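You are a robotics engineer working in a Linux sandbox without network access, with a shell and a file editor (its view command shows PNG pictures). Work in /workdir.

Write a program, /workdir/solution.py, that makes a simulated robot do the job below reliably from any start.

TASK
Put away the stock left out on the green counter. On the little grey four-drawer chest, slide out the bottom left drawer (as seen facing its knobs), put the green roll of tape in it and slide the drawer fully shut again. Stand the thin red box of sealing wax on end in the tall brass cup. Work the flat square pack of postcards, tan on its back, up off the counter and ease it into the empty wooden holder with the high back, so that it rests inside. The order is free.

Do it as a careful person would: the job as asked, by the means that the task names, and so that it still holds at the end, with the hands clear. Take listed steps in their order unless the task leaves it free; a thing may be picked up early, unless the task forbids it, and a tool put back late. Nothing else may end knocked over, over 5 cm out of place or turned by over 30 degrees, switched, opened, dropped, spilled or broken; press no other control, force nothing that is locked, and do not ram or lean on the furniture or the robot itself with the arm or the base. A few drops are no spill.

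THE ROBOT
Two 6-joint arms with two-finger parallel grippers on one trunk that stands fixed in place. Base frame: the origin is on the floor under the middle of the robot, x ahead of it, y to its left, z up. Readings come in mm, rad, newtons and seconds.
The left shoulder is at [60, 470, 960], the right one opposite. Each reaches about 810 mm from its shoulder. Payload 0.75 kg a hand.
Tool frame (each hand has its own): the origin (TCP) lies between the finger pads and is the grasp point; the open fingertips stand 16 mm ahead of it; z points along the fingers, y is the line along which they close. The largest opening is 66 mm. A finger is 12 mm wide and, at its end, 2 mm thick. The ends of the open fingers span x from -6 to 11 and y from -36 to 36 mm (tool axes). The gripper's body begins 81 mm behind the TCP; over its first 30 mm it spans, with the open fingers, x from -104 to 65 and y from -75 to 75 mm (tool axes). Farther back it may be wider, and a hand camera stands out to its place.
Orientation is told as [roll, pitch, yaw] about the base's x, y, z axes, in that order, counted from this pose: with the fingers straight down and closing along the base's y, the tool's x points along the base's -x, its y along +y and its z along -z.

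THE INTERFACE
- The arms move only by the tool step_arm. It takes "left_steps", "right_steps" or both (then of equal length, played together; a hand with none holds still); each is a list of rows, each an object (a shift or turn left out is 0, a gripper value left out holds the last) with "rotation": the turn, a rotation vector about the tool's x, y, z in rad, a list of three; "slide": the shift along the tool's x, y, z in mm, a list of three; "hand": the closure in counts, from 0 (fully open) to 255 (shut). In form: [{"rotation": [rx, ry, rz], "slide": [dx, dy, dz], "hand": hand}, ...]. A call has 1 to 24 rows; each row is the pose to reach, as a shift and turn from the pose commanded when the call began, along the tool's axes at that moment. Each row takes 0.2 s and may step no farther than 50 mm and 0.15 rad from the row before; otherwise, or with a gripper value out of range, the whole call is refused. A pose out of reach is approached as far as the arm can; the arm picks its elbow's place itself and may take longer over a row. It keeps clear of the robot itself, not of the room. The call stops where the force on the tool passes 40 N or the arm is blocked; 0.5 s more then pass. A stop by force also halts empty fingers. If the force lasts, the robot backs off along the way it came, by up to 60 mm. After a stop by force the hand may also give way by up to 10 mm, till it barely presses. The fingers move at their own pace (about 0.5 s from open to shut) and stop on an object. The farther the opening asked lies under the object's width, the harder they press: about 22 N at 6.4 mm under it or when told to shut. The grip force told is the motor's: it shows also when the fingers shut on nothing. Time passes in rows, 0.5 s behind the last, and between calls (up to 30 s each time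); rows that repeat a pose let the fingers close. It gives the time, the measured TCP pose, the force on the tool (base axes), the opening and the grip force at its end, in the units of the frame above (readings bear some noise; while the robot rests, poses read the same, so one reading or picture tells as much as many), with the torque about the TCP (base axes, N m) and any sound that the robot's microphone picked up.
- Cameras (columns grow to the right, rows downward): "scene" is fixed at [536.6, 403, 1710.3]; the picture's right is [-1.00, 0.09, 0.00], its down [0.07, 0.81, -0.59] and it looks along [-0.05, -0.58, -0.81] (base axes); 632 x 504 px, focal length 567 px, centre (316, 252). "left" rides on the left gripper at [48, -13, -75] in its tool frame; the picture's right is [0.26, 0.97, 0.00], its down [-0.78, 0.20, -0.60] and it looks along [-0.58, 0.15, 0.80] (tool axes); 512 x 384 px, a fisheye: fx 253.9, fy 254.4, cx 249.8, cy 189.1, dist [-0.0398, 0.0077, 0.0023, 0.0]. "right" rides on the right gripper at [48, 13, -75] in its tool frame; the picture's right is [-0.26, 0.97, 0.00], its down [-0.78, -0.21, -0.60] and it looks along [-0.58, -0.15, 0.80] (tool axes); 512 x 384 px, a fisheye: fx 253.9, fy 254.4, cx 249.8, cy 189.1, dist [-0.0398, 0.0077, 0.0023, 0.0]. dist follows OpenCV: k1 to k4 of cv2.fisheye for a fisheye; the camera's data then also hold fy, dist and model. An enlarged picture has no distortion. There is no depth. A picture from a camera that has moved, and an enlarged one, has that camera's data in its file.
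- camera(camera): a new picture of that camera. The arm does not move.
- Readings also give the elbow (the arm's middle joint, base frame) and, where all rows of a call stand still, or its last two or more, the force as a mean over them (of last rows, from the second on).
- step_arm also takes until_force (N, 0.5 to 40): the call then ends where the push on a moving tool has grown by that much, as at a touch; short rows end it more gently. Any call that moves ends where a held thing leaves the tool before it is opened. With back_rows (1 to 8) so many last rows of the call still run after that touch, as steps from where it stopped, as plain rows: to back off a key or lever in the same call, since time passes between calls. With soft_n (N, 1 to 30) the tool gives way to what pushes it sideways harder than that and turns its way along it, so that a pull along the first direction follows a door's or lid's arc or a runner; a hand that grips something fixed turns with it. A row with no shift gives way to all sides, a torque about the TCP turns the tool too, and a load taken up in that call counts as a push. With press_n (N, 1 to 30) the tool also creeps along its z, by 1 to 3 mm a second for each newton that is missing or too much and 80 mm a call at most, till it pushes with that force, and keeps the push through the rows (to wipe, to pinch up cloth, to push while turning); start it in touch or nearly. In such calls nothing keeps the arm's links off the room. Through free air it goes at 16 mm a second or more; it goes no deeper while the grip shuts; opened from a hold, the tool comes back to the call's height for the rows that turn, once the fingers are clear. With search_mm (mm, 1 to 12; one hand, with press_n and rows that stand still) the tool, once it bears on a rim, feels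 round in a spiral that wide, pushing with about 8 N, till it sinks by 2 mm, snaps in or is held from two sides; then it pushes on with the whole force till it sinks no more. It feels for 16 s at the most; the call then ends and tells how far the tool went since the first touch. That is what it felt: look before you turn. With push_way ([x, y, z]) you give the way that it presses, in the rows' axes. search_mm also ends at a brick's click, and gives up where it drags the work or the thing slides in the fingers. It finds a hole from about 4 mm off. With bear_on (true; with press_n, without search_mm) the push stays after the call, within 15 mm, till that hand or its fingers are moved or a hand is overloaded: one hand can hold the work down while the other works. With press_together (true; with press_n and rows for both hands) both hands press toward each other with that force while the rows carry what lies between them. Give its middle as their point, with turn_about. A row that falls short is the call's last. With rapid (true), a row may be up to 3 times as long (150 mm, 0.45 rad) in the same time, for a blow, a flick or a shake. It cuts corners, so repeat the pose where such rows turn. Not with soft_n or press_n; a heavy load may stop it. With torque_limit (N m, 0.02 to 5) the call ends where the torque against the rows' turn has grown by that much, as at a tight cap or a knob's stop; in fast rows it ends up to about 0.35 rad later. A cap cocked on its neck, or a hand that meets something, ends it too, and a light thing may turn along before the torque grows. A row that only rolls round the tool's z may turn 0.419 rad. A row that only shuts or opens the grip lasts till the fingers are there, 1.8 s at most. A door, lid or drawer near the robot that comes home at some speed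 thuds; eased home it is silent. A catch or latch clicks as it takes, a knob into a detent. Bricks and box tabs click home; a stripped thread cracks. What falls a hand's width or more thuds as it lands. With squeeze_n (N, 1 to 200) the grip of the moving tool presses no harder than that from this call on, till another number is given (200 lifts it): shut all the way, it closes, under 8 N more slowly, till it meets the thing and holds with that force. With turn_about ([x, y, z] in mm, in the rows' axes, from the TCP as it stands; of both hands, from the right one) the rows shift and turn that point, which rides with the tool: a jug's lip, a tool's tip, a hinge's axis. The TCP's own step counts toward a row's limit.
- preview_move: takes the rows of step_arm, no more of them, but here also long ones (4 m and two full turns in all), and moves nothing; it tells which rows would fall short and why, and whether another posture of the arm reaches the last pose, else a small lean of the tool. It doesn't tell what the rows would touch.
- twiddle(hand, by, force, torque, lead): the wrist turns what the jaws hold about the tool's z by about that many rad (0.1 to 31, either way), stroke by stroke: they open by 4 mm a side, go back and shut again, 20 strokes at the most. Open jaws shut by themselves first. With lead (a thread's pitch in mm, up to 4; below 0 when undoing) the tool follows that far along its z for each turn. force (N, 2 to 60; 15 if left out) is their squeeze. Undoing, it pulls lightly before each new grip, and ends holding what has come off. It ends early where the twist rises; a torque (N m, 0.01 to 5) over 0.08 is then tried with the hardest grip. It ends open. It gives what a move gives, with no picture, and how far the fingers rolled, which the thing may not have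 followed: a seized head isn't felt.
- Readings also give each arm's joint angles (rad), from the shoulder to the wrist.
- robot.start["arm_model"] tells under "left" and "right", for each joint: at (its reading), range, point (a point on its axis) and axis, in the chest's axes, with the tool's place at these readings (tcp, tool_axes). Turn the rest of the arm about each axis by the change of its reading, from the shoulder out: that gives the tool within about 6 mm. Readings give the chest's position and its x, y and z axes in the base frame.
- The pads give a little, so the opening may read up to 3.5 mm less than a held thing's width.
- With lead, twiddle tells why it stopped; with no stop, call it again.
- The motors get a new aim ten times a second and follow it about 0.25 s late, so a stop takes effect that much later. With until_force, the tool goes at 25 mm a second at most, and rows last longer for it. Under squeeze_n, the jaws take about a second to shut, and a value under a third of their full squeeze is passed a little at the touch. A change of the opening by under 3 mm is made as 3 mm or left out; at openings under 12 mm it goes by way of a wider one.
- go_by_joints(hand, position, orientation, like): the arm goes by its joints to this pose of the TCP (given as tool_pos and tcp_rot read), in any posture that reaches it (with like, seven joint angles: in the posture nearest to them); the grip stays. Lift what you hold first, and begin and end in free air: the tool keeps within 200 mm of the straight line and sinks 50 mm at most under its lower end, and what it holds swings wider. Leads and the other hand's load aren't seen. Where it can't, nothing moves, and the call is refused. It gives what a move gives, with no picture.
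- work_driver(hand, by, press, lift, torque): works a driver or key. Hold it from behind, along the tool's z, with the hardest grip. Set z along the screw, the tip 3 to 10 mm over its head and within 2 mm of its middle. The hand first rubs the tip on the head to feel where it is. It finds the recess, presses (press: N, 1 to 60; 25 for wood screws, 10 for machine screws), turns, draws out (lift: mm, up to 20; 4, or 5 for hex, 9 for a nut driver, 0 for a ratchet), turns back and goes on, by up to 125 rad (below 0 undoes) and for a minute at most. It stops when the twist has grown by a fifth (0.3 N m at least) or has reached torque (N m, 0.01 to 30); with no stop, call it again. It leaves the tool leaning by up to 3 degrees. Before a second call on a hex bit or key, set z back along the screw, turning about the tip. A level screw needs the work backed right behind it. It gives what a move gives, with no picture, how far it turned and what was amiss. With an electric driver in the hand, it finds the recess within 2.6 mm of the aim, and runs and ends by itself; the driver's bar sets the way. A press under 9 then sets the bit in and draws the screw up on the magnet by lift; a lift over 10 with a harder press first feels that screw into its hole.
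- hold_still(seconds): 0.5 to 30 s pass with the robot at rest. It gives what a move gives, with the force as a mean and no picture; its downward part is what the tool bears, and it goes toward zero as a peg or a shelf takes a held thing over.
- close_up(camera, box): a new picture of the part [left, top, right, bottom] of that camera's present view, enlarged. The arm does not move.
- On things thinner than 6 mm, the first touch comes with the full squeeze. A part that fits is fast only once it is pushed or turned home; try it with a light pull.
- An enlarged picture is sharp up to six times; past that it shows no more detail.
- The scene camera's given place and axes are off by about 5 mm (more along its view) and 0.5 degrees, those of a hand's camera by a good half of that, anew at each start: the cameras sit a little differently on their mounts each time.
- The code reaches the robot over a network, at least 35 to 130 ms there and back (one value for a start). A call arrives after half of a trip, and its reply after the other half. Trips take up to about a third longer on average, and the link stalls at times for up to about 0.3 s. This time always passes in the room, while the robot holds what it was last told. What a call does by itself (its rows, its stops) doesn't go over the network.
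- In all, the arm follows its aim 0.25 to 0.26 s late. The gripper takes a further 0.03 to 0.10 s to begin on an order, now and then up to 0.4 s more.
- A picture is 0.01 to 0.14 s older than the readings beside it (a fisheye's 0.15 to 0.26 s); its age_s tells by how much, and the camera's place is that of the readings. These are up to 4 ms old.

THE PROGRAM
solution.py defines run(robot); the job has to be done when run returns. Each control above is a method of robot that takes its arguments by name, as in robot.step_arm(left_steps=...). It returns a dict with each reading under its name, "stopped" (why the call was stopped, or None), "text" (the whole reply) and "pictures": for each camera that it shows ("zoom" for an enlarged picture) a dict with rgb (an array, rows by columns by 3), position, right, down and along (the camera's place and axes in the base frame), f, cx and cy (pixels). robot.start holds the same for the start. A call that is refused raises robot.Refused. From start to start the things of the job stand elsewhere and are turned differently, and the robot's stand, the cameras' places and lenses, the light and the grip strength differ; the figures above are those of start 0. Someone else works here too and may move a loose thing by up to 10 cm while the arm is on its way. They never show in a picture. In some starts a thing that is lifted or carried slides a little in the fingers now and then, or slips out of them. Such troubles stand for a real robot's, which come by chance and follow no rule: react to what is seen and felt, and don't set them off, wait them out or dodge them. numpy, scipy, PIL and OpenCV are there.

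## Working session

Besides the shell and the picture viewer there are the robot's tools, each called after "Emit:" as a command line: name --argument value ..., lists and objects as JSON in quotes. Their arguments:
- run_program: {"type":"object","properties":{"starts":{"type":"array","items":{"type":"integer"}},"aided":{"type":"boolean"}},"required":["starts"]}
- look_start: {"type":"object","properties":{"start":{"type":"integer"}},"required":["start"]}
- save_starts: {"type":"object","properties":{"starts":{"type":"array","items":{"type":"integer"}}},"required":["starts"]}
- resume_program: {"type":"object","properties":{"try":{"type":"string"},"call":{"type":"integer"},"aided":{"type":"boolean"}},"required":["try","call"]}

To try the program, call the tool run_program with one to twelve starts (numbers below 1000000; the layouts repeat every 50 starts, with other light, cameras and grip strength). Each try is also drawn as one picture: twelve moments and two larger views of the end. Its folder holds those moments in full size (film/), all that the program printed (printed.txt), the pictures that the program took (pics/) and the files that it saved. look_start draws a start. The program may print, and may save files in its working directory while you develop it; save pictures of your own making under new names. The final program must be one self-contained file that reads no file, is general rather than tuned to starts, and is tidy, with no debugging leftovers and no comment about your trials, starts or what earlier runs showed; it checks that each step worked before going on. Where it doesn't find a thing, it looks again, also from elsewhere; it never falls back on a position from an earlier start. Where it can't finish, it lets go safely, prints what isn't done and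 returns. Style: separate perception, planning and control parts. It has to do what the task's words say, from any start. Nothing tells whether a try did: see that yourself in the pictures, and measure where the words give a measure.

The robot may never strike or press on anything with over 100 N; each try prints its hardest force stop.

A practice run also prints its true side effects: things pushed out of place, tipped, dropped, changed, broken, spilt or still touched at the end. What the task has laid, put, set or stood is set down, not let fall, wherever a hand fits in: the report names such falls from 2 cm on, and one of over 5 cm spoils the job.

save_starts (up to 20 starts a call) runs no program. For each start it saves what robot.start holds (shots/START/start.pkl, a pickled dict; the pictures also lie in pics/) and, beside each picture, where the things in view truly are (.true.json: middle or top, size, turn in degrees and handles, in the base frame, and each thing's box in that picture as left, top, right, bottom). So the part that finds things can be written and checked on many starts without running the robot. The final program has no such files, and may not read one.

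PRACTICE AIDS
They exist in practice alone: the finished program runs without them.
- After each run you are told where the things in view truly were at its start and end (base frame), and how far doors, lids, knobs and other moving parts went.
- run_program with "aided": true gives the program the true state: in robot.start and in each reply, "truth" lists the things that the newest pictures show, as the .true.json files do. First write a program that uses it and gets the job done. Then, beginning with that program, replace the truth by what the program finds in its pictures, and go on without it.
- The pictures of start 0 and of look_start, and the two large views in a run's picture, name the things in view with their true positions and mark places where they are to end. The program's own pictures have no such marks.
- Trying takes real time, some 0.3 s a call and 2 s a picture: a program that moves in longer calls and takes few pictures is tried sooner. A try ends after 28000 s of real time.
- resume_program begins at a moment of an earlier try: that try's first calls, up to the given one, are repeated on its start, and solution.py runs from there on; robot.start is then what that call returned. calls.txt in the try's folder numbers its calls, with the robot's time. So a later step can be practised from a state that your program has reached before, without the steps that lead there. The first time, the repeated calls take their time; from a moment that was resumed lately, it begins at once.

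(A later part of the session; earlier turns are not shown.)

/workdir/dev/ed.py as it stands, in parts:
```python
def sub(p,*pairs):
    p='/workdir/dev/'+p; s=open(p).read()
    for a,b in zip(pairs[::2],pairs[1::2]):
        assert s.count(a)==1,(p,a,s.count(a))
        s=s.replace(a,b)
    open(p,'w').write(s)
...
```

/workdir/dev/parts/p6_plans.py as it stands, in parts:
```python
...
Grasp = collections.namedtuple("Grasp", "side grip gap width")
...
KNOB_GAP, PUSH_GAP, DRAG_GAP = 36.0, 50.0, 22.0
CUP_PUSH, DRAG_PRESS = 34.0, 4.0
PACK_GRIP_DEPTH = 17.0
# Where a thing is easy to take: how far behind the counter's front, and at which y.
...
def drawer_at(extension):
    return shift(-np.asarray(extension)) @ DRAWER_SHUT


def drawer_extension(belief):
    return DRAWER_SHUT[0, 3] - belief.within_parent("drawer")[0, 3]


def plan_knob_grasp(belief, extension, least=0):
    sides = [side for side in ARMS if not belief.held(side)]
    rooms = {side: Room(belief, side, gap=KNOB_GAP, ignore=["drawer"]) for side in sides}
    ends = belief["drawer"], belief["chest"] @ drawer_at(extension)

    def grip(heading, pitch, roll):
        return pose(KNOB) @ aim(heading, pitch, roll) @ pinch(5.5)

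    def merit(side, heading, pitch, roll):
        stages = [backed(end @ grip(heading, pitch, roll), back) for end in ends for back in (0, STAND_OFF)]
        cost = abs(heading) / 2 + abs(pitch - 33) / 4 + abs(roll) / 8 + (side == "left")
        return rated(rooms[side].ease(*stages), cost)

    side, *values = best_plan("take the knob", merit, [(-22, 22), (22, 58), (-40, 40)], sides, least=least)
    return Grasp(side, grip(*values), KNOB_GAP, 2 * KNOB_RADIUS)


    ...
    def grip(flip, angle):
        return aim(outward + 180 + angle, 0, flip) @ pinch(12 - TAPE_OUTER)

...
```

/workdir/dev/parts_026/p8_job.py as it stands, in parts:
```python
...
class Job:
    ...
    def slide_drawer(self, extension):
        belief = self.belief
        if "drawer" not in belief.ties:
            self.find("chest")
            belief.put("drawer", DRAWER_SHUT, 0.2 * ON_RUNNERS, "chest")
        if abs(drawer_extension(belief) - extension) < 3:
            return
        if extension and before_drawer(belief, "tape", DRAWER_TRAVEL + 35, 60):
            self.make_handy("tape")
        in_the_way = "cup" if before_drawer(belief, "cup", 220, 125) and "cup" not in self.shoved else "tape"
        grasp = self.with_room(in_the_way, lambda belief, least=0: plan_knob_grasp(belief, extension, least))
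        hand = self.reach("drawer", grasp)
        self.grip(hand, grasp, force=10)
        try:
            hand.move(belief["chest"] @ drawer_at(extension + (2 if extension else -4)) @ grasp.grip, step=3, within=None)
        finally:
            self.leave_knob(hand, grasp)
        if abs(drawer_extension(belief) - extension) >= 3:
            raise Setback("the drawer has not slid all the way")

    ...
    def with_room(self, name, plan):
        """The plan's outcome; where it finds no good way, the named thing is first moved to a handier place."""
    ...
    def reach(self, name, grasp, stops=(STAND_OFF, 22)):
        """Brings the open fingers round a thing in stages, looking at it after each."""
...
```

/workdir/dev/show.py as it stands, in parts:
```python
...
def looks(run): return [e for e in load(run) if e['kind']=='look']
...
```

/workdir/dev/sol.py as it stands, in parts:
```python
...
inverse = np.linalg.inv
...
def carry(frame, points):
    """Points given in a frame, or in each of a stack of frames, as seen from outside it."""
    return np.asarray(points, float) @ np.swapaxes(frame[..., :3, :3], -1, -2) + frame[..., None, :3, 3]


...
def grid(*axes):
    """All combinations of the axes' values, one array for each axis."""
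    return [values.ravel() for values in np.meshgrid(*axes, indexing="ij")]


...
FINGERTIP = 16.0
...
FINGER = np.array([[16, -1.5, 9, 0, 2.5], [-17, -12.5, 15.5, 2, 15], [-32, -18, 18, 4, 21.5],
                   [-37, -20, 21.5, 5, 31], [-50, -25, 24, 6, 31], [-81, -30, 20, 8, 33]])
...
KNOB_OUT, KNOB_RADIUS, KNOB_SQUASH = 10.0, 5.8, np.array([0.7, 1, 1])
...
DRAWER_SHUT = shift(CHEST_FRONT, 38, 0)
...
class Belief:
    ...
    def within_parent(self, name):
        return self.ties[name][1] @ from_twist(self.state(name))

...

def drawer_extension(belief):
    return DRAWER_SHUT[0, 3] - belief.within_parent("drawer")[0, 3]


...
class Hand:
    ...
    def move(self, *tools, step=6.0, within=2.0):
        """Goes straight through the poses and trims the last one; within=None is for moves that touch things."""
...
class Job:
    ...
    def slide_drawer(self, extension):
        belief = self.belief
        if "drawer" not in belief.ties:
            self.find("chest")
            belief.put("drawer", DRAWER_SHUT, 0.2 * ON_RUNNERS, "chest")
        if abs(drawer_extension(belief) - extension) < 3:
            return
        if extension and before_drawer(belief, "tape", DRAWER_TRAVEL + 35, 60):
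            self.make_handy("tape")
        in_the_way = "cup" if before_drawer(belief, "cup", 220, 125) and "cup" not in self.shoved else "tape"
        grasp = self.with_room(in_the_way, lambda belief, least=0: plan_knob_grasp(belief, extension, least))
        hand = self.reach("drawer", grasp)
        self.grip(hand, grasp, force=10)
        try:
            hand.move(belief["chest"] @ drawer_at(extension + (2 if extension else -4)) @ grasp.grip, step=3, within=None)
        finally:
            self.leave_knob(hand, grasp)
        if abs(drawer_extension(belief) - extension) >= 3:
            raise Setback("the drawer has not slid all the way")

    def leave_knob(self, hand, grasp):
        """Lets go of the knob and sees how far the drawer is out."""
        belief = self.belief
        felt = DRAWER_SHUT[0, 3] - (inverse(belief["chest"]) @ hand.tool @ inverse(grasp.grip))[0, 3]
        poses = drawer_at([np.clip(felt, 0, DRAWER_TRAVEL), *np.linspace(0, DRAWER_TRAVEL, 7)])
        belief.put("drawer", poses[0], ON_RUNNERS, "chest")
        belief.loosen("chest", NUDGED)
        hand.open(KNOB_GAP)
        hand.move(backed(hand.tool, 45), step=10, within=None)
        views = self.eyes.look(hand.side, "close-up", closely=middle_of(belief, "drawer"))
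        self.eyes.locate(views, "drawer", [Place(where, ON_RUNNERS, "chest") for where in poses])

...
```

```bash
cd /workdir/dev; cat > /tmp/z.py <<'E'
from show import *
import glob
o=[]
for run in sorted(glob.glob('/workdir/runs/02[2358]*')+glob.glob('/workdir/runs/026*')):
    for e in looks(run.split('/')[-1]):
        if e['fn']=='locate' and e['args'][0][0]=='drawer' and 'third small drawer' in e['truth']:
            o.append((round(drawer_extension(e['after']),1),e['truth']['third small drawer']['now']))
print([x for x in o if x[1]<25]); print([x for x in o if x[1]>25])
E
./py /tmp/z.py
cat > /tmp/e.py <<'E'
from ed import *
sub('parts/p6_plans.py','''def plan_knob_grasp(belief, extension, least=0):
''','''def plan_drawer_slide(belief, extension, least=0):
    """A grasp round the knob, and where the tool ends in the chest's frame; to shut it, the open fingertips push."""
''','''    return Grasp(side, grip(*values), KNOB_GAP, 2 * KNOB_RADIUS)
''','''    tips = carry(grip(*values), np.stack(grid(FINGER[0, 1:3], (-KNOB_GAP / 2, KNOB_GAP / 2), [FINGERTIP]), -1))
    end = drawer_at(extension + DRAWER_PULL if extension else tips[:, 0].max() - DRAWER_PUSH)
    return Grasp(side, grip(*values), KNOB_GAP, 2 * KNOB_RADIUS), end @ grip(*values)
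''','''CUP_PUSH, DRAG_PRESS = 34.0, 4.0
''','''CUP_PUSH, DRAG_PRESS, DRAWER_PULL, DRAWER_PUSH = 34.0, 4.0, 2.0, 5.0
''')
sub('parts/p8_job.py','''        grasp = self.with_room(in_the_way, lambda belief, least=0: plan_knob_grasp(belief, extension, least))
        hand = self.reach("drawer", grasp)
        self.grip(hand, grasp, force=10)
        try:
            hand.move(belief["chest"] @ drawer_at(extension + (2 if extension else -4)) @ grasp.grip, step=3, within=None)
''','''        grasp, end = self.with_room(in_the_way, lambda belief, least=0: plan_drawer_slide(belief, extension, least))
        hand = self.reach("drawer", grasp)
        if extension:
            self.grip(hand, grasp, force=10)
        try:
            hand.move(belief["chest"] @ end, step=3, within=None)
''')
E
./py /tmp/e.py; grep -n "plan_knob_grasp" *.py parts/* | grep -v "^sol\|good_"
```

```text
[(0.9, -0.0), (-0.6, -0.0), (0.4, -0.0), (1.2, 0.0), (-0.0, 0.0), (0.5, -0.0), (-0.1, 0.0), (0.4, 0.0), (0.7, -0.0), (-0.4, -0.0), (1.1, -0.0), (0.3, -0.0), (-0.1, -0.0), (0.3, -0.0), (-0.2, -0.0), (-0.2, -0.0), (-0.3, -0.0), (0.4, -0.0), (0.2, 0.0), (0.2, -0.0), (0.7, -0.0), (0.1, -0.0), (0.1, -0.0), (-0.3, 0.0), (-0.4, -0.0), (0.7, -0.0), (0.8, -0.0), (0.8, -0.0), (0.8, 0.0), (0.6, -0.0), (-0.1, 0.0), (0.9, -0.0), (0.8, -0.0), (1.2, -0.0), (-0.8, -0.0), (-0.7, -0.0), (1.3, -0.0), (-0.3, -0.0), (0.1, 1.2), (0.3, -0.0), (-0.3, 0.0), (-0.2, -0.0), (0.7, -0.0)]
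[(50.0, 50.0), (50.3, 50.0), (50.4, 50.0), (50.0, 50.0), (50.6, 50.0), (50.0, 50.0), (49.7, 50.0), (50.4, 50.0), (50.5, 50.0), (50.3, 50.0), (50.2, 50.0), (50.9, 50.0), (50.6, 50.0), (49.2, 50.0), (50.6, 50.0), (49.3, 48.8), (50.5, 50.0), (50.7, 50.0), (50.3, 50.0), (50.4, 50.0), (50.2, 50.0), (50.8, 50.0), (49.2, 50.0), (50.5, 50.0), (50.6, 50.0), (50.2, 50.0), (49.7, 49.4), (50.0, 49.4), (50.1, 50.0), (50.7, 50.0), (49.6, 48.4), (50.6, 50.0), (50.1, 50.0), (50.5, 50.0), (50.4, 49.7), (49.5, 50.0), (50.3, 50.0), (49.1, 50.0), (47.1, 47.6), (49.6, 50.0), (49.3, 50.0), (49.0, 49.5), (50.0, 50.0)]
pl.py:45:    try: plan_knob_grasp(b,50,GOOD_MERIT)
pl.py:50:        plan_knob_grasp(b,50)
```

```bash
cd /workdir/dev; cat > /tmp/e.py <<'E'
from ed import *
sub('parts/p6_plans.py','''def drawer_extension(belief):
    return DRAWER_SHUT[0, 3] - belief.within_parent("drawer")[0, 3]
''','''def drawer_extension(belief, drawer):
    return DRAWER_SHUT[0, 3] - (inverse(belief["chest"]) @ drawer)[0, 3]


def drawer_is_at(belief, extension):
    return abs(drawer_extension(belief, belief["drawer"]) - extension) < (3 if extension else 1.8)
''')
sub('parts/p8_job.py','''        if abs(drawer_extension(belief) - extension) < 3:
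''','''        if drawer_is_at(belief, extension):
''','''        if abs(drawer_extension(belief) - extension) >= 3:
''','''        if not drawer_is_at(belief, extension):
''','''        felt = DRAWER_SHUT[0, 3] - (inverse(belief["chest"]) @ hand.tool @ inverse(grasp.grip))[0, 3]
''','''        felt = drawer_extension(belief, hand.tool @ inverse(grasp.grip))
''')
E
./py /tmp/e.py; sed -i 's/plan_knob_grasp/plan_drawer_slide/' pl.py; python3 build.py harness main; python3 -m pyflakes sol.py 2>&1 | head; rm -rf parts_029; cp -r parts parts_029
```

```text
python3.13: No module named pyflakes
```

Emit:
run_program --starts '[1118,1117,1102,1105,1109,1110,1113,1116,1121,1127]' --aided false

```text
start 1118: the program ran to its end; ended at 464 s after 231 calls; force stops 0; side effects: none; picture: runs/029_start1118/film.png
truly, at the start (base frame, mm): third small drawer middle [647.0, -32.0, 888.0], slid to 0.0 (shut 0.0, open 50.0); washi tape roll middle [396.0, 96.0, 867.0], turned -140.0 degrees; third small drawer tray top [647.0, -32.0, 868.0], turned -90.0 degrees; sealing wax box middle [563.0, 240.0, 883.0], turned -104.0 degrees; postcard pack middle [362.0, -209.0, 863.0], turned -90.0 degrees; postcard box top [513.0, -289.0, 865.0], turned 117.0 degrees; brass cup middle [513.0, 78.0, 910.0], turned 166.0 degrees; postcard box middle [513.0, -289.0, 901.0], turned 117.0 degrees; cash key middle [551.0, 347.0, 965.0], slid to -0.0 (shut 0.0, open 3.0); second small drawer middle [647.0, -108.0, 953.0], slid to 0.0 (shut 0.0, open 50.0); first small drawer middle [647.0, -32.0, 953.0], slid to 0.0 (shut 0.0, open 50.0); three key middle [551.0, 392.0, 965.0], slid to -0.0 (shut 0.0, open 3.0); small drawer chest middle [650.0, -70.0, 927.0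], turned -90.0 degrees; fourth small drawer middle [647.0, -108.0, 888.0], slid to 0.0 (shut 0.0, open 50.0)
truly, at the end (base frame, mm): third small drawer middle [651.0, -33.0, 888.0], slid to -0.0 (shut 0.0, open 50.0); third small drawer tray top [651.0, -33.0, 868.0], turned -92.0 degrees; sealing wax box middle [514.0, 78.0, 918.0], turned 36.0 degrees; postcard pack middle [483.0, -307.0, 916.0], turned -63.0 degrees; postcard box top [513.0, -289.0, 865.0], turned 117.0 degrees; postcard box middle [513.0, -289.0, 901.0], turned 117.0 degrees; cash key middle [551.0, 347.0, 965.0], slid to -0.0 (shut 0.0, open 3.0); add key middle [593.0, 347.0, 965.0], slid to -0.0 (shut 0.0, open 3.0); six key middle [593.0, 392.0, 965.0], slid to -0.0 (shut 0.0, open 3.0); five key middle [593.0, 431.0, 965.0], slid to -0.0 (shut 0.0, open 3.0); cash drawer middle [533.0, 469.0, 889.0], slid to 0.0 (shut 0.0, open 170.0); brass cup middle [513.0, 78.0, 910.0], turned 166.0 degrees; clear key middle [635.0, 347.0, 965.0], slid to -0.0 (shut 0.0, open 3.0); nine key middle [635.0, 392.0, 965.0], slid to -0.0 (shut 0.0, open 3.0); eight key middle [635.0, 431.0, 965.0], slid to -0.0 (shut 0.0, open 3.0); seven key middle [635.0, 470.0, 965.0], slid to -0.0 (shut 0.0, open 3.0)
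truly, parts that move: third small drawer slides from 0 (shut) to 50 (open) mm: 0 at the start, 0 to 50 on the way, -0 at the end; cash key slides from 0 (shut) to 3 (open) mm: -0 at the start, -0 to -0 on the way, -0 at the end; second small drawer slides from 0 (shut) to 50 (open) mm: 0 at the start, 0 to 0 on the way, 0 at the end; first small drawer slides from 0 (shut) to 50 (open) mm: 0 at the start, 0 to 0 on the way, 0 at the end; three key slides from 0 (shut) to 3 (open) mm: -0 at the start, -0 to -0 on the way, -0 at the end; fourth small drawer slides from 0 (shut) to 50 (open) mm: 0 at the start, 0 to 0 on the way, 0 at the end; two key slides from 0 (shut) to 3 (open) mm: -0 at the start, -0 to -0 on the way, -0 at the end; one key slides from 0 (shut) to 3 (open) mm: -0 at the start, -0 to -0 on the way, -0 at the end

start 1117: the program ran to its end; ended at 433 s after 213 calls; force stops 0; side effects: none; picture: runs/029_start1117/film.png
truly, at the start (base frame, mm): third small drawer middle [547.0, -82.0, 888.0], slid to 0.0 (shut 0.0, open 50.0); washi tape roll middle [274.0, -25.0, 867.0], turned -25.0 degrees; third small drawer tray top [547.0, -82.0, 868.0], turned -90.0 degrees; sealing wax box middle [289.0, 84.0, 883.0], turned -50.0 degrees; postcard pack middle [262.0, -259.0, 863.0], turned -90.0 degrees; postcard box top [512.0, -302.0, 865.0], turned 177.0 degrees; second small drawer middle [546.0, -158.0, 953.0], slid to 0.0 (shut 0.0, open 50.0); first small drawer middle [547.0, -82.0, 953.0], slid to 0.0 (shut 0.0, open 50.0); small drawer chest middle [550.0, -120.0, 927.0], turned -90.0 degrees; cash key middle [451.0, 297.0, 965.0], slid to -0.0 (shut 0.0, open 3.0); fourth small drawer middle [546.0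, -158.0, 888.0], slid to 0.0 (shut 0.0, open 50.0); postcard box middle [512.0, -302.0, 901.0], turned 177.0 degrees; add key middle [493.0, 297.0, 965.0], slid to -0.0 (shut 0.0, open 3.0); spray bottle trigger middle [643.0, -300.0, 1085.0], turned to -0.0 degrees (shut 0.0, open 20.0); brass cup middle [568.0, 82.0, 910.0], turned -153.0 degrees; three key middle [451.0, 342.0, 965.0], slid to -0.0 (shut 0.0, open 3.0)
truly, at the end (base frame, mm): third small drawer middle [547.0, -82.0, 888.0], slid to -0.0 (shut 0.0, open 50.0); third small drawer tray top [548.0, -82.0, 868.0], turned -90.0 degrees; sealing wax box middle [565.0, 84.0, 918.0], turned 40.0 degrees; brass cup top [568.0, 82.0, 864.0], turned -153.0 degrees; postcard pack middle [508.0, -336.0, 916.0], turned 177.0 degrees; postcard box top [512.0, -302.0, 865.0], turned 177.0 degrees; cash key middle [451.0, 297.0, 965.0], slid to -0.0 (shut 0.0, open 3.0); zero key middle [409.0, 420.0, 965.0], slid to -0.0 (shut 0.0, open 3.0); three key middle [451.0, 342.0, 965.0], slid to -0.0 (shut 0.0, open 3.0); two key middle [451.0, 381.0, 965.0], slid to -0.0 (shut 0.0, open 3.0); two dollar coin middle [372.0, 322.0, 876.0], turned -90.0 degrees; one key middle [451.0, 420.0, 965.0], slid to -0.0 (shut 0.0, open 3.0); add key middle [493.0, 297.0, 965.0], slid to -0.0 (shut 0.0, open 3.0); six key middle [493.0, 342.0, 965.0], slid to -0.0 (shut 0.0, open 3.0); five key middle [493.0, 381.0, 965.0], slid to -0.0 (shut 0.0, open 3.0); four key middle [493.0, 420.0, 965.0], slid to -0.0 (shut 0.0, open 3.0)
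truly, parts that move: third small drawer slides from 0 (shut) to 50 (open) mm: 0 at the start, 0 to 50 on the way, -0 at the end; second small drawer slides from 0 (shut) to 50 (open) mm: 0 at the start, 0 to 0 on the way, 0 at the end; first small drawer slides from 0 (shut) to 50 (open) mm: 0 at the start, 0 to 0 on the way, 0 at the end; cash key slides from 0 (shut) to 3 (open) mm: -0 at the start, -0 to -0 on the way, -0 at the end; fourth small drawer slides from 0 (shut) to 50 (open) mm: 0 at the start, 0 to 0 on the way, 0 at the end; add key slides from 0 (shut) to 3 (open) mm: -0 at the start, -0 to -0 on the way, -0 at the end; spray bottle trigger turns from 0 (shut) to 20 (open) degrees: -0 at the start, -0 to -0 on the way, -0 at the end; three key slides from 0 (shut) to 3 (open) mm: -0 at the start, -0 to -0 on the way, -0 at the end
Setback: the tape has moved.

start 1102: the program ran to its end; ended at 413 s after 200 calls; force stops 0; side effects: none; picture: runs/029_start1102/film.png
truly, at the start (base frame, mm): third small drawer middle [597.0, -32.0, 888.0], slid to 0.0 (shut 0.0, open 50.0); washi tape roll middle [347.0, 11.0, 867.0], turned -131.0 degrees; third small drawer tray top [597.0, -32.0, 868.0], turned -90.0 degrees; sealing wax box middle [349.0, 186.0, 883.0], turned -84.0 degrees; brass cup top [574.0, 230.0, 864.0], turned 77.0 degrees; postcard pack middle [312.0, -209.0, 863.0], turned -90.0 degrees; postcard box top [572.0, -332.0, 865.0], turned 177.0 degrees; cash key middle [501.0, 347.0, 965.0], slid to -0.0 (shut 0.0, open 3.0); first small drawer middle [597.0, -32.0, 953.0], slid to 0.0 (shut 0.0, open 50.0); second small drawer middle [597.0, -108.0, 953.0], slid to 0.0 (shut 0.0, open 50.0);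 brass cup middle [574.0, 230.0, 910.0], turned 77.0 degrees; add key middle [543.0, 347.0, 965.0], slid to -0.0 (shut 0.0, open 3.0); small drawer chest middle [600.0, -70.0, 927.0], turned -90.0 degrees; three key middle [501.0, 392.0, 965.0], slid to -0.0 (shut 0.0, open 3.0); fourth small drawer middle [597.0, -108.0, 888.0], slid to 0.0 (shut 0.0, open 50.0); clear key middle [585.0, 347.0, 965.0], slid to -0.0 (shut 0.0, open 3.0)
truly, at the end (base frame, mm): third small drawer middle [599.0, -31.0, 888.0], slid to -0.0 (shut 0.0, open 50.0); third small drawer tray top [599.0, -31.0, 868.0], turned -91.0 degrees; sealing wax box middle [572.0, 232.0, 918.0], turned 52.0 degrees; brass cup top [574.0, 230.0, 864.0], turned 77.0 degrees; postcard pack middle [569.0, -367.0, 916.0], turned -3.0 degrees; postcard box top [572.0, -332.0, 865.0], turned 177.0 degrees; cash key middle [501.0, 347.0, 965.0], slid to -0.0 (shut 0.0, open 3.0); zero key middle [459.0, 470.0, 965.0], slid to -0.0 (shut 0.0, open 3.0); add key middle [543.0, 347.0, 965.0], slid to -0.0 (shut 0.0, open 3.0); cash drawer middle [483.0, 469.0, 889.0], slid to 0.0 (shut 0.0, open 170.0); clear key middle [585.0, 347.0, 965.0], slid to -0.0 (shut 0.0, open 3.0); nine key middle [585.0, 392.0, 965.0], slid to -0.0 (shut 0.0, open 3.0); brass cup middle [574.0, 230.0, 910.0], turned 77.0 degrees; postcard box middle [572.0, -332.0, 901.0], turned 177.0 degrees; seven key middle [585.0, 470.0, 965.0], slid to -0.0 (shut 0.0, open 3.0); cash register middle [550.0, 470.0, 960.0], turned -90.0 degrees
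truly, parts that move: third small drawer slides from 0 (shut) to 50 (open) mm: 0 at the start, 0 to 50 on the way, -0 at the end; cash key slides from 0 (shut) to 3 (open) mm: -0 at the start, -0 to -0 on the way, -0 at the end; first small drawer slides from 0 (shut) to 50 (open) mm: 0 at the start, 0 to 0 on the way, 0 at the end; second small drawer slides from 0 (shut) to 50 (open) mm: 0 at the start, 0 to 0.1 on the way, 0.1 at the end; add key slides from 0 (shut) to 3 (open) mm: -0 at the start, -0 to -0 on the way, -0 at the end; three key slides from 0 (shut) to 3 (open) mm: -0 at the start, -0 to -0 on the way, -0 at the end; fourth small drawer slides from 0 (shut) to 50 (open) mm: 0 at the start, 0 to 0 on the way, 0 at the end; clear key slides from 0 (shut) to 3 (open) mm: -0 at the start, -0 to -0 on the way, -0 at the end

start 1105: the program ran to its end; ended at 1217 s after 536 calls; force stops 0; side effects: none; picture: runs/029_start1105/film.png
truly, at the start (base frame, mm): third small drawer middle [597.0, -32.0, 888.0], slid to 0.0 (shut 0.0, open 50.0); washi tape roll middle [306.0, 28.0, 867.0], turned 118.0 degrees; third small drawer tray top [597.0, -32.0, 868.0], turned -90.0 degrees; sealing wax box middle [342.0, 153.0, 883.0], turned 173.0 degrees; postcard pack middle [312.0, -209.0, 863.0], turned -90.0 degrees; postcard box top [470.0, -275.0, 865.0], turned -106.0 degrees; postcard box middle [470.0, -275.0, 901.0], turned -106.0 degrees; second small drawer middle [597.0, -108.0, 953.0], slid to 0.0 (shut 0.0, open 50.0); cash key middle [501.0, 347.0, 965.0], slid to -0.0 (shut 0.0, open 3.0); brass cup middle [548.0, 236.0, 910.0], turned 27.0 degrees; first small drawer middle [597.0, -32.0, 953.0], slid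 to 0.0 (shut 0.0, open 50.0); small drawer chest middle [600.0, -70.0, 927.0], turned -90.0 degrees; add key middle [543.0, 347.0, 965.0], slid to -0.0 (shut 0.0, open 3.0); three key middle [501.0, 392.0, 965.0], slid to -0.0 (shut 0.0, open 3.0); fourth small drawer middle [597.0, -108.0, 888.0], slid to 0.0 (shut 0.0, open 50.0); six key middle [543.0, 392.0, 965.0], slid to -0.0 (shut 0.0, open 3.0)
truly, at the end (base frame, mm): third small drawer middle [620.0, -31.0, 888.0], slid to -0.0 (shut 0.0, open 50.0); third small drawer tray top [620.0, -32.0, 868.0], turned -98.0 degrees; sealing wax box middle [545.0, 239.0, 918.0], turned -111.0 degrees; postcard pack middle [503.0, -283.0, 915.0], turned 74.0 degrees; postcard box top [470.0, -275.0, 865.0], turned -106.0 degrees; cash key middle [501.0, 347.0, 965.0], slid to -0.0 (shut 0.0, open 3.0); three key middle [501.0, 392.0, 965.0], slid to -0.0 (shut 0.0, open 3.0); zero key middle [459.0, 470.0, 965.0], slid to -0.0 (shut 0.0, open 3.0); postcard box middle [470.0, -275.0, 901.0], turned -106.0 degrees; two key middle [501.0, 431.0, 965.0], slid to -0.0 (shut 0.0, open 3.0); add key middle [543.0, 347.0, 965.0], slid to -0.0 (shut 0.0, open 3.0); one key middle [501.0, 470.0, 965.0], slid to -0.0 (shut 0.0, open 3.0); six key middle [543.0, 392.0, 965.0], slid to -0.0 (shut 0.0, open 3.0); five key middle [543.0, 431.0, 965.0], slid to -0.0 (shut 0.0, open 3.0); cash drawer middle [483.0, 469.0, 889.0], slid to 0.0 (shut 0.0, open 170.0); brass cup middle [548.0, 236.0, 910.0], turned 27.0 degrees
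truly, parts that move: third small drawer slides from 0 (shut) to 50 (open) mm: 0 at the start, 0 to 50 on the way, -0 at the end; second small drawer slides from 0 (shut) to 50 (open) mm: 0 at the start, 0 to 1.3 on the way, 0.9 at the end; cash key slides from 0 (shut) to 3 (open) mm: -0 at the start, -0 to -0 on the way, -0 at the end; first small drawer slides from 0 (shut) to 50 (open) mm: 0 at the start, 0 to 0.2 on the way, 0 at the end; add key slides from 0 (shut) to 3 (open) mm: -0 at the start, -0 to -0 on the way, -0 at the end; three key slides from 0 (shut) to 3 (open) mm: -0 at the start, -0 to -0 on the way, -0 at the end; fourth small drawer slides from 0 (shut) to 50 (open) mm: 0 at the start, 0 to 0.5 on the way, 0.5 at the end; six key slides from 0 (shut) to 3 (open) mm: -0 at the start, -0 to -0 on the way, -0 at the end
Setback: the wax has slid in the fingers.
Setback: the tape is not in the drawer.
Setback: the tape is not in the drawer.
Setback: the tape is not in the drawer.
Setback: the tape is not in the drawer.
Setback: the pack has moved.

start 1109: the program ran to its end; ended at 383 s after 191 calls; force stops 0; side effects: none; picture: runs/029_start1109/film.png
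truly, at the start (base frame, mm): third small drawer middle [547.0, -82.0, 888.0], slid to 0.0 (shut 0.0, open 50.0); washi tape roll middle [280.0, 54.0, 867.0], turned 160.0 degrees; third small drawer tray top [547.0, -82.0, 868.0], turned -90.0 degrees; sealing wax box middle [411.0, 102.0, 883.0], turned 33.0 degrees; postcard pack middle [262.0, -259.0, 863.0], turned -90.0 degrees; postcard box top [421.0, -341.0, 865.0], turned 60.0 degrees; postcard box middle [421.0, -341.0, 901.0], turned 60.0 degrees; second small drawer middle [547.0, -158.0, 953.0], slid to 0.0 (shut 0.0, open 50.0); cash key middle [451.0, 297.0, 965.0], slid to -0.0 (shut 0.0, open 3.0); first small drawer middle [547.0, -82.0, 953.0], slid to 0.0 (shut 0.0, open 50.0); add key middle [493.0, 297.0, 965.0], slid to -0.0 (shut 0.0, open 3.0); brass cup middle [527.0, 40.0, 910.0], turned -173.0 degrees; small drawer chest middle [550.0, -120.0, 927.0], turned -90.0 degrees; three key middle [451.0, 342.0, 965.0], slid to -0.0 (shut 0.0, open 3.0); fourth small drawer middle [547.0, -158.0, 888.0], slid to 0.0 (shut 0.0, open 50.0); spray bottle trigger middle [643.0, -300.0, 1085.0], turned to -0.0 degrees (shut 0.0, open 20.0)
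truly, at the end (base frame, mm): third small drawer middle [548.0, -82.0, 888.0], slid to -0.0 (shut 0.0, open 50.0); third small drawer tray top [548.0, -82.0, 868.0], turned -90.0 degrees; sealing wax box middle [528.0, 41.0, 918.0], turned -146.0 degrees; postcard pack middle [392.0, -324.0, 915.0], turned -120.0 degrees; postcard box top [421.0, -341.0, 865.0], turned 60.0 degrees; cash key middle [451.0, 297.0, 965.0], slid to -0.0 (shut 0.0, open 3.0); zero key middle [409.0, 420.0, 965.0], slid to -0.0 (shut 0.0, open 3.0); three key middle [451.0, 342.0, 965.0], slid to -0.0 (shut 0.0, open 3.0); two key middle [451.0, 381.0, 965.0], slid to -0.0 (shut 0.0, open 3.0); two dollar coin middle [372.0, 322.0, 876.0], turned -90.0 degrees; one key middle [451.0, 420.0, 965.0], slid to -0.0 (shut 0.0, open 3.0); postcard box middle [421.0, -341.0, 901.0], turned 60.0 degrees; add key middle [493.0, 297.0, 965.0], slid to -0.0 (shut 0.0, open 3.0); six key middle [493.0, 342.0, 965.0], slid to -0.0 (shut 0.0, open 3.0); five key middle [493.0, 381.0, 965.0], slid to -0.0 (shut 0.0, open 3.0); four key middle [493.0, 420.0, 965.0], slid to -0.0 (shut 0.0, open 3.0)
truly, parts that move: third small drawer slides from 0 (shut) to 50 (open) mm: 0 at the start, 0 to 50 on the way, -0 at the end; second small drawer slides from 0 (shut) to 50 (open) mm: 0 at the start, 0 to 0.1 on the way, 0.1 at the end; cash key slides from 0 (shut) to 3 (open) mm: -0 at the start, -0 to -0 on the way, -0 at the end; first small drawer slides from 0 (shut) to 50 (open) mm: 0 at the start, 0 to 0 on the way, 0 at the end; add key slides from 0 (shut) to 3 (open) mm: -0 at the start, -0 to -0 on the way, -0 at the end; three key slides from 0 (shut) to 3 (open) mm: -0 at the start, -0 to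 -0 on the way, -0 at the end; fourth small drawer slides from 0 (shut) to 50 (open) mm: 0 at the start, 0 to 0 on the way, 0 at the end; spray bottle trigger turns from 0 (shut) to 20 (open) degrees: -0 at the start, -0 to -0 on the way, -0 at the end

start 1110: the program ran to its end; ended at 373 s after 190 calls; force stops 0; side effects: none; picture: runs/029_start1110/film.png
truly, at the start (base frame, mm): third small drawer middle [547.0, -82.0, 888.0], slid to 0.0 (shut 0.0, open 50.0); washi tape roll middle [272.0, 23.0, 867.0], turned 6.0 degrees; third small drawer tray top [547.0, -82.0, 868.0], turned -90.0 degrees; sealing wax box middle [287.0, 181.0, 883.0], turned 70.0 degrees; postcard pack middle [262.0, -259.0, 863.0], turned -90.0 degrees; postcard box top [428.0, -289.0, 865.0], turned -168.0 degrees; brass cup middle [486.0, 97.0, 910.0], turned 139.0 degrees; second small drawer middle [546.0, -158.0, 953.0], slid to 0.0 (shut 0.0, open 50.0); cash key middle [451.0, 297.0, 965.0], slid to -0.0 (shut 0.0, open 3.0); postcard box middle [428.0, -289.0, 901.0], turned -168.0 degrees; first small drawer middle [547.0, -82.0, 953.0], slid to 0.0 (shut 0.0, open 50.0); add key middle [493.0, 297.0, 965.0], slid to -0.0 (shut 0.0, open 3.0); small drawer chest middle [550.0, -120.0, 927.0], turned -90.0 degrees; three key middle [451.0, 342.0, 965.0], slid to -0.0 (shut 0.0, open 3.0); spray bottle trigger middle [643.0, -300.0, 1085.0], turned to -0.0 degrees (shut 0.0, open 20.0); fourth small drawer middle [546.0, -158.0, 888.0], slid to 0.0 (shut 0.0, open 50.0)
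truly, at the end (base frame, mm): third small drawer middle [549.0, -82.0, 888.0], slid to -0.0 (shut 0.0, open 50.0); third small drawer tray top [549.0, -82.0, 868.0], turned -91.0 degrees; sealing wax box middle [486.0, 97.0, 918.0], turned -162.0 degrees; postcard pack middle [435.0, -323.0, 916.0], turned -168.0 degrees; postcard box top [428.0, -289.0, 865.0], turned -168.0 degrees; cash key middle [451.0, 297.0, 965.0], slid to -0.0 (shut 0.0, open 3.0); zero key middle [409.0, 420.0, 965.0], slid to -0.0 (shut 0.0, open 3.0); three key middle [451.0, 342.0, 965.0], slid to -0.0 (shut 0.0, open 3.0); two dollar coin middle [372.0, 322.0, 876.0], turned -90.0 degrees; add key middle [493.0, 297.0, 965.0], slid to -0.0 (shut 0.0, open 3.0); six key middle [493.0, 342.0, 965.0], slid to -0.0 (shut 0.0, open 3.0); postcard box middle [428.0, -289.0, 901.0], turned -168.0 degrees; five key middle [493.0, 381.0, 965.0], slid to -0.0 (shut 0.0, open 3.0); cash drawer middle [433.0, 419.0, 889.0], slid to 0.0 (shut 0.0, open 170.0); clear key middle [535.0, 297.0, 965.0], slid to -0.0 (shut 0.0, open 3.0); nine key middle [535.0, 342.0, 965.0], slid to -0.0 (shut 0.0, open 3.0)
truly, parts that move: third small drawer slides from 0 (shut) to 50 (open) mm: 0 at the start, 0 to 50 on the way, -0 at the end; second small drawer slides from 0 (shut) to 50 (open) mm: 0 at the start, 0 to 0.1 on the way, 0.1 at the end; cash key slides from 0 (shut) to 3 (open) mm: -0 at the start, -0 to -0 on the way, -0 at the end; first small drawer slides from 0 (shut) to 50 (open) mm: 0 at the start, 0 to 0 on the way, 0 at the end; add key slides from 0 (shut) to 3 (open) mm: -0 at the start, -0 to -0 on the way, -0 at the end; three key slides from 0 (shut) to 3 (open) mm: -0 at the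 start, -0 to -0 on the way, -0 at the end; spray bottle trigger turns from 0 (shut) to 20 (open) degrees: -0 at the start, -0 to -0 on the way, -0 at the end; fourth small drawer slides from 0 (shut) to 50 (open) mm: 0 at the start, 0 to 0 on the way, 0 at the end

start 1113: the program ran to its end; ended at 464 s after 231 calls; force stops 0; side effects: none; picture: runs/029_start1113/film.png
truly, at the start (base frame, mm): third small drawer middle [597.0, -32.0, 888.0], slid to 0.0 (shut 0.0, open 50.0); washi tape roll middle [317.0, 89.0, 867.0], turned 122.0 degrees; third small drawer tray top [597.0, -32.0, 868.0], turned -90.0 degrees; sealing wax box middle [465.0, 252.0, 883.0], turned -101.0 degrees; postcard pack middle [312.0, -209.0, 863.0], turned -90.0 degrees; postcard box top [553.0, -246.0, 865.0], turned -19.0 degrees; second small drawer middle [597.0, -108.0, 953.0], slid to 0.0 (shut 0.0, open 50.0); cash key middle [501.0, 347.0, 965.0], slid to -0.0 (shut 0.0, open 3.0); first small drawer middle [597.0, -32.0, 953.0], slid to 0.0 (shut 0.0, open 50.0); brass cup middle [581.0, 97.0, 910.0], turned -91.0 degrees; small drawer chest middle [600.0, -70.0, 927.0], turned -90.0 degrees; add key middle [543.0, 347.0, 965.0], slid to -0.0 (shut 0.0, open 3.0); three key middle [501.0, 392.0, 965.0], slid to -0.0 (shut 0.0, open 3.0); postcard box middle [553.0, -246.0, 901.0], turned -19.0 degrees; fourth small drawer middle [597.0, -108.0, 888.0], slid to 0.0 (shut 0.0, open 50.0); clear key middle [585.0, 347.0, 965.0], slid to -0.0 (shut 0.0, open 3.0)
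truly, at the end (base frame, mm): third small drawer middle [598.0, -32.0, 888.0], slid to -0.0 (shut 0.0, open 50.0); third small drawer tray top [598.0, -32.0, 868.0], turned -90.0 degrees; sealing wax box middle [581.0, 97.0, 918.0], turned -116.0 degrees; brass cup top [581.0, 97.0, 864.0], turned -91.0 degrees; postcard pack middle [564.0, -214.0, 916.0], turned -19.0 degrees; postcard box top [553.0, -246.0, 865.0], turned -19.0 degrees; cash key middle [501.0, 347.0, 965.0], slid to -0.0 (shut 0.0, open 3.0); three key middle [501.0, 392.0, 965.0], slid to -0.0 (shut 0.0, open 3.0); zero key middle [459.0, 470.0, 965.0], slid to -0.0 (shut 0.0, open 3.0); two key middle [501.0, 431.0, 965.0], slid to -0.0 (shut 0.0, open 3.0); add key middle [543.0, 347.0, 965.0], slid to -0.0 (shut 0.0, open 3.0); one key middle [501.0, 470.0, 965.0], slid to -0.0 (shut 0.0, open 3.0); six key middle [543.0, 392.0, 965.0], slid to -0.0 (shut 0.0, open 3.0); five key middle [543.0, 431.0, 965.0], slid to -0.0 (shut 0.0, open 3.0); cash drawer middle [483.0, 469.0, 889.0], slid to 0.0 (shut 0.0, open 170.0); clear key middle [585.0, 347.0, 965.0], slid to -0.0 (shut 0.0, open 3.0)
truly, parts that move: third small drawer slides from 0 (shut) to 50 (open) mm: 0 at the start, 0 to 50 on the way, -0 at the end; second small drawer slides from 0 (shut) to 50 (open) mm: 0 at the start, 0 to 0.1 on the way, 0.1 at the end; cash key slides from 0 (shut) to 3 (open) mm: -0 at the start, -0 to -0 on the way, -0 at the end; first small drawer slides from 0 (shut) to 50 (open) mm: 0 at the start, 0 to 0 on the way, 0 at the end; add key slides from 0 (shut) to 3 (open) mm: -0 at the start, -0 to -0 on the way, -0 at the end; three key slides from 0 (shut) to 3 (open) mm: -0 at the start,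 -0 to -0 on the way, -0 at the end; fourth small drawer slides from 0 (shut) to 50 (open) mm: 0 at the start, 0 to 0 on the way, 0 at the end; clear key slides from 0 (shut) to 3 (open) mm: -0 at the start, -0 to -0 on the way, -0 at the end

start 1116: the program ran to its end; ended at 504 s after 243 calls; force stops 0; side effects: none; picture: runs/029_start1116/film.png
truly, at the start (base frame, mm): third small drawer middle [547.0, 18.0, 888.0], slid to 0.0 (shut 0.0, open 50.0); washi tape roll middle [320.0, 73.0, 867.0], turned 142.0 degrees; sealing wax box middle [308.0, 262.0, 883.0], turned -24.0 degrees; postcard pack middle [262.0, -159.0, 863.0], turned -90.0 degrees; postcard box top [414.0, -225.0, 865.0], turned 23.0 degrees; brass cup middle [431.0, 69.0, 910.0], turned -43.0 degrees; postcard box middle [414.0, -225.0, 901.0], turned 23.0 degrees; second small drawer middle [547.0, -58.0, 953.0], slid to 0.0 (shut 0.0, open 50.0); first small drawer middle [547.0, 18.0, 953.0], slid to 0.0 (shut 0.0, open 50.0); small drawer chest middle [550.0, -20.0, 927.0], turned -90.0 degrees; fourth small drawer middle [547.0, -58.0, 888.0], slid to 0.0 (shut 0.0, open 50.0); cash key middle [451.0, 397.0, 965.0], slid to -0.0 (shut 0.0, open 3.0); spray bottle trigger middle [643.0, -200.0, 1085.0], turned to -0.0 degrees (shut 0.0, open 20.0); add key middle [493.0, 397.0, 965.0], slid to -0.0 (shut 0.0, open 3.0); three key middle [451.0, 442.0, 965.0], slid to -0.0 (shut 0.0, open 3.0); clear key middle [535.0, 397.0, 965.0], slid to -0.0 (shut 0.0, open 3.0)
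truly, at the end (base frame, mm): third small drawer middle [557.0, 16.0, 888.0], slid to -0.0 (shut 0.0, open 50.0); sealing wax box middle [440.0, 101.0, 918.0], turned 28.0 degrees; postcard pack middle [400.0, -193.0, 916.0], turned -157.0 degrees; postcard box top [414.0, -225.0, 865.0], turned 23.0 degrees; cash key middle [451.0, 397.0, 965.0], slid to -0.0 (shut 0.0, open 3.0); postcard box middle [414.0, -225.0, 901.0], turned 23.0 degrees; three key middle [451.0, 442.0, 965.0], slid to -0.0 (shut 0.0, open 3.0); two dollar coin middle [372.0, 422.0, 876.0], turned -90.0 degrees; add key middle [493.0, 397.0, 965.0], slid to -0.0 (shut 0.0, open 3.0); two key middle [451.0, 481.0, 965.0], slid to -0.0 (shut 0.0, open 3.0); zero key middle [409.0, 520.0, 965.0], slid to -0.0 (shut 0.0, open 3.0); six key middle [493.0, 442.0, 965.0], slid to -0.0 (shut 0.0, open 3.0); clear key middle [535.0, 397.0, 965.0], slid to -0.0 (shut 0.0, open 3.0); one key middle [451.0, 520.0, 965.0], slid to -0.0 (shut 0.0, open 3.0); five key middle [493.0, 481.0, 965.0], slid to -0.0 (shut 0.0, open 3.0); brass cup middle [442.0, 102.0, 910.0], turned -43.0 degrees
truly, parts that move: third small drawer slides from 0 (shut) to 50 (open) mm: 0 at the start, 0 to 50 on the way, -0 at the end; second small drawer slides from 0 (shut) to 50 (open) mm: 0 at the start, 0 to 0.3 on the way, 0.3 at the end; first small drawer slides from 0 (shut) to 50 (open) mm: 0 at the start, 0 to 0 on the way, 0 at the end; fourth small drawer slides from 0 (shut) to 50 (open) mm: 0 at the start, 0 to 0 on the way, 0 at the end; cash key slides from 0 (shut) to 3 (open) mm: -0 at the start, -0 to -0 on the way, -0 at the end; spray bottle trigger turns from 0 (shut) to 20 (open) degrees: -0 at the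 start, -0 to -0 on the way, -0 at the end; add key slides from 0 (shut) to 3 (open) mm: -0 at the start, -0 to -0 on the way, -0 at the end; three key slides from 0 (shut) to 3 (open) mm: -0 at the start, -0 to -0 on the way, -0 at the end
Setback: the pack has moved.

start 1121: the program ran to its end; ended at 392 s after 205 calls; force stops 0; side effects: none; picture: runs/029_start1121/film.png
truly, at the start (base frame, mm): third small drawer middle [547.0, 18.0, 888.0], slid to 0.0 (shut 0.0, open 50.0); washi tape roll middle [285.0, 98.0, 867.0], turned 129.0 degrees; third small drawer tray top [547.0, 18.0, 868.0], turned -90.0 degrees; sealing wax box middle [253.0, 197.0, 883.0], turned 163.0 degrees; postcard pack middle [262.0, -159.0, 863.0], turned -90.0 degrees; postcard box top [521.0, -273.0, 865.0], turned -45.0 degrees; brass cup middle [488.0, 232.0, 910.0], turned 103.0 degrees; cash key middle [451.0, 397.0, 965.0], slid to -0.0 (shut 0.0, open 3.0); second small drawer middle [547.0, -58.0, 953.0], slid to 0.0 (shut 0.0, open 50.0); first small drawer middle [547.0, 18.0, 953.0], slid to 0.0 (shut 0.0, open 50.0); add key middle [493.0, 397.0, 965.0], slid to -0.0 (shut 0.0, open 3.0); three key middle [451.0, 442.0, 965.0], slid to -0.0 (shut 0.0, open 3.0); small drawer chest middle [550.0, -20.0, 927.0], turned -90.0 degrees; clear key middle [535.0, 397.0, 965.0], slid to -0.0 (shut 0.0, open 3.0); fourth small drawer middle [547.0, -58.0, 888.0], slid to 0.0 (shut 0.0, open 50.0); six key middle [493.0, 442.0, 965.0], slid to -0.0 (shut 0.0, open 3.0)
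truly, at the end (base frame, mm): third small drawer middle [548.0, 18.0, 888.0], slid to -0.0 (shut 0.0, open 50.0); sealing wax box middle [489.0, 231.0, 918.0], turned -118.0 degrees; postcard pack middle [546.0, -249.0, 916.0], turned 135.0 degrees; postcard box top [521.0, -273.0, 865.0], turned -45.0 degrees; cash key middle [451.0, 397.0, 965.0], slid to -0.0 (shut 0.0, open 3.0); three key middle [451.0, 442.0, 965.0], slid to -0.0 (shut 0.0, open 3.0); two dollar coin middle [372.0, 422.0, 876.0], turned -90.0 degrees; add key middle [493.0, 397.0, 965.0], slid to -0.0 (shut 0.0, open 3.0); two key middle [451.0, 481.0, 965.0], slid to -0.0 (shut 0.0, open 3.0); zero key middle [409.0, 520.0, 965.0], slid to -0.0 (shut 0.0, open 3.0); six key middle [493.0, 442.0, 965.0], slid to -0.0 (shut 0.0, open 3.0); brass cup middle [488.0, 232.0, 910.0], turned 103.0 degrees; clear key middle [535.0, 397.0, 965.0], slid to -0.0 (shut 0.0, open 3.0); one key middle [451.0, 520.0, 965.0], slid to -0.0 (shut 0.0, open 3.0); nine key middle [535.0, 442.0, 965.0], slid to -0.0 (shut 0.0, open 3.0); postcard box middle [521.0, -273.0, 901.0], turned -45.0 degrees
truly, parts that move: third small drawer slides from 0 (shut) to 50 (open) mm: 0 at the start, 0 to 50 on the way, -0 at the end; cash key slides from 0 (shut) to 3 (open) mm: -0 at the start, -0 to -0 on the way, -0 at the end; second small drawer slides from 0 (shut) to 50 (open) mm: 0 at the start, 0 to 0 on the way, 0 at the end; first small drawer slides from 0 (shut) to 50 (open) mm: 0 at the start, 0 to 0 on the way, 0 at the end; add key slides from 0 (shut) to 3 (open) mm: -0 at the start, -0 to -0 on the way, -0 at the end; three key slides from 0 (shut) to 3 (open) mm: -0 at the start, -0 to -0 on the way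, -0 at the end; clear key slides from 0 (shut) to 3 (open) mm: -0 at the start, -0 to -0 on the way, -0 at the end; fourth small drawer slides from 0 (shut) to 50 (open) mm: 0 at the start, 0 to 0 on the way, 0 at the end

start 1127: the program ran to its end; ended at 412 s after 203 calls; force stops 0; side effects: none; picture: runs/029_start1127/film.png
truly, at the start (base frame, mm): third small drawer middle [547.0, -32.0, 888.0], slid to 0.0 (shut 0.0, open 50.0); washi tape roll middle [273.0, 45.0, 867.0], turned 27.0 degrees; third small drawer tray top [547.0, -32.0, 868.0], turned -90.0 degrees; sealing wax box middle [381.0, 22.0, 883.0], turned -141.0 degrees; postcard pack middle [262.0, -209.0, 863.0], turned -90.0 degrees; postcard box top [536.0, -268.0, 865.0], turned 169.0 degrees; second small drawer middle [547.0, -108.0, 953.0], slid to 0.0 (shut 0.0, open 50.0); first small drawer middle [547.0, -32.0, 953.0], slid to 0.0 (shut 0.0, open 50.0); small drawer chest middle [550.0, -70.0, 927.0], turned -90.0 degrees; spray bottle trigger middle [643.0, -250.0, 1085.0], turned to -0.0 degrees (shut 0.0, open 20.0); fourth small drawer middle [547.0, -108.0, 888.0], slid to 0.0 (shut 0.0, open 50.0); postcard box middle [536.0, -268.0, 901.0], turned 169.0 degrees; cash key middle [451.0, 347.0, 965.0], slid to -0.0 (shut 0.0, open 3.0); brass cup middle [520.0, 226.0, 910.0], turned 151.0 degrees; six key middle [493.0, 392.0, 965.0], slid to -0.0 (shut 0.0, open 3.0); spray bottle middle [680.0, -250.0, 995.0], turned 0.0 degrees
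truly, at the end (base frame, mm): third small drawer middle [549.0, -33.0, 888.0], slid to -0.0 (shut 0.0, open 50.0); sealing wax box middle [519.0, 222.0, 918.0], turned 79.0 degrees; postcard pack middle [529.0, -302.0, 916.0], turned 169.0 degrees; postcard box top [536.0, -268.0, 865.0], turned 169.0 degrees; cash key middle [451.0, 347.0, 965.0], slid to -0.0 (shut 0.0, open 3.0); three key middle [451.0, 392.0, 965.0], slid to -0.0 (shut 0.0, open 3.0); two dollar coin middle [372.0, 372.0, 876.0], turned -90.0 degrees; zero key middle [409.0, 470.0, 965.0], slid to -0.0 (shut 0.0, open 3.0); two key middle [451.0, 431.0, 965.0], slid to -0.0 (shut 0.0, open 3.0); add key middle [493.0, 347.0, 965.0], slid to -0.0 (shut 0.0, open 3.0); six key middle [493.0, 392.0, 965.0], slid to -0.0 (shut 0.0, open 3.0); one key middle [451.0, 470.0, 965.0], slid to -0.0 (shut 0.0, open 3.0); five key middle [493.0, 431.0, 965.0], slid to -0.0 (shut 0.0, open 3.0); clear key middle [535.0, 347.0, 965.0], slid to -0.0 (shut 0.0, open 3.0); four key middle [493.0, 470.0, 965.0], slid to -0.0 (shut 0.0, open 3.0); nine key middle [535.0, 392.0, 965.0], slid to -0.0 (shut 0.0, open 3.0)
truly, parts that move: third small drawer slides from 0 (shut) to 50 (open) mm: 0 at the start, 0 to 50 on the way, -0 at the end; second small drawer slides from 0 (shut) to 50 (open) mm: 0 at the start, 0 to 0.2 on the way, 0.2 at the end; first small drawer slides from 0 (shut) to 50 (open) mm: 0 at the start, 0 to 0.2 on the way, 0.2 at the end; spray bottle trigger turns from 0 (shut) to 20 (open) degrees: -0 at the start, -0 to -0 on the way, -0 at the end; fourth small drawer slides from 0 (shut) to 50 (open) mm: 0 at the start, 0 to 0 on the way, 0 at the end; cash key slides from 0 (shut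) to 3 (open) mm: -0 at the start, -0 to -0 on the way, -0 at the end; six key slides from 0 (shut) to 3 (open) mm: -0 at the start, -0 to -0 on the way, -0 at the end; zero key slides from 0 (shut) to 3 (open) mm: -0 at the start, -0 to -0 on the way, -0 at the end
```

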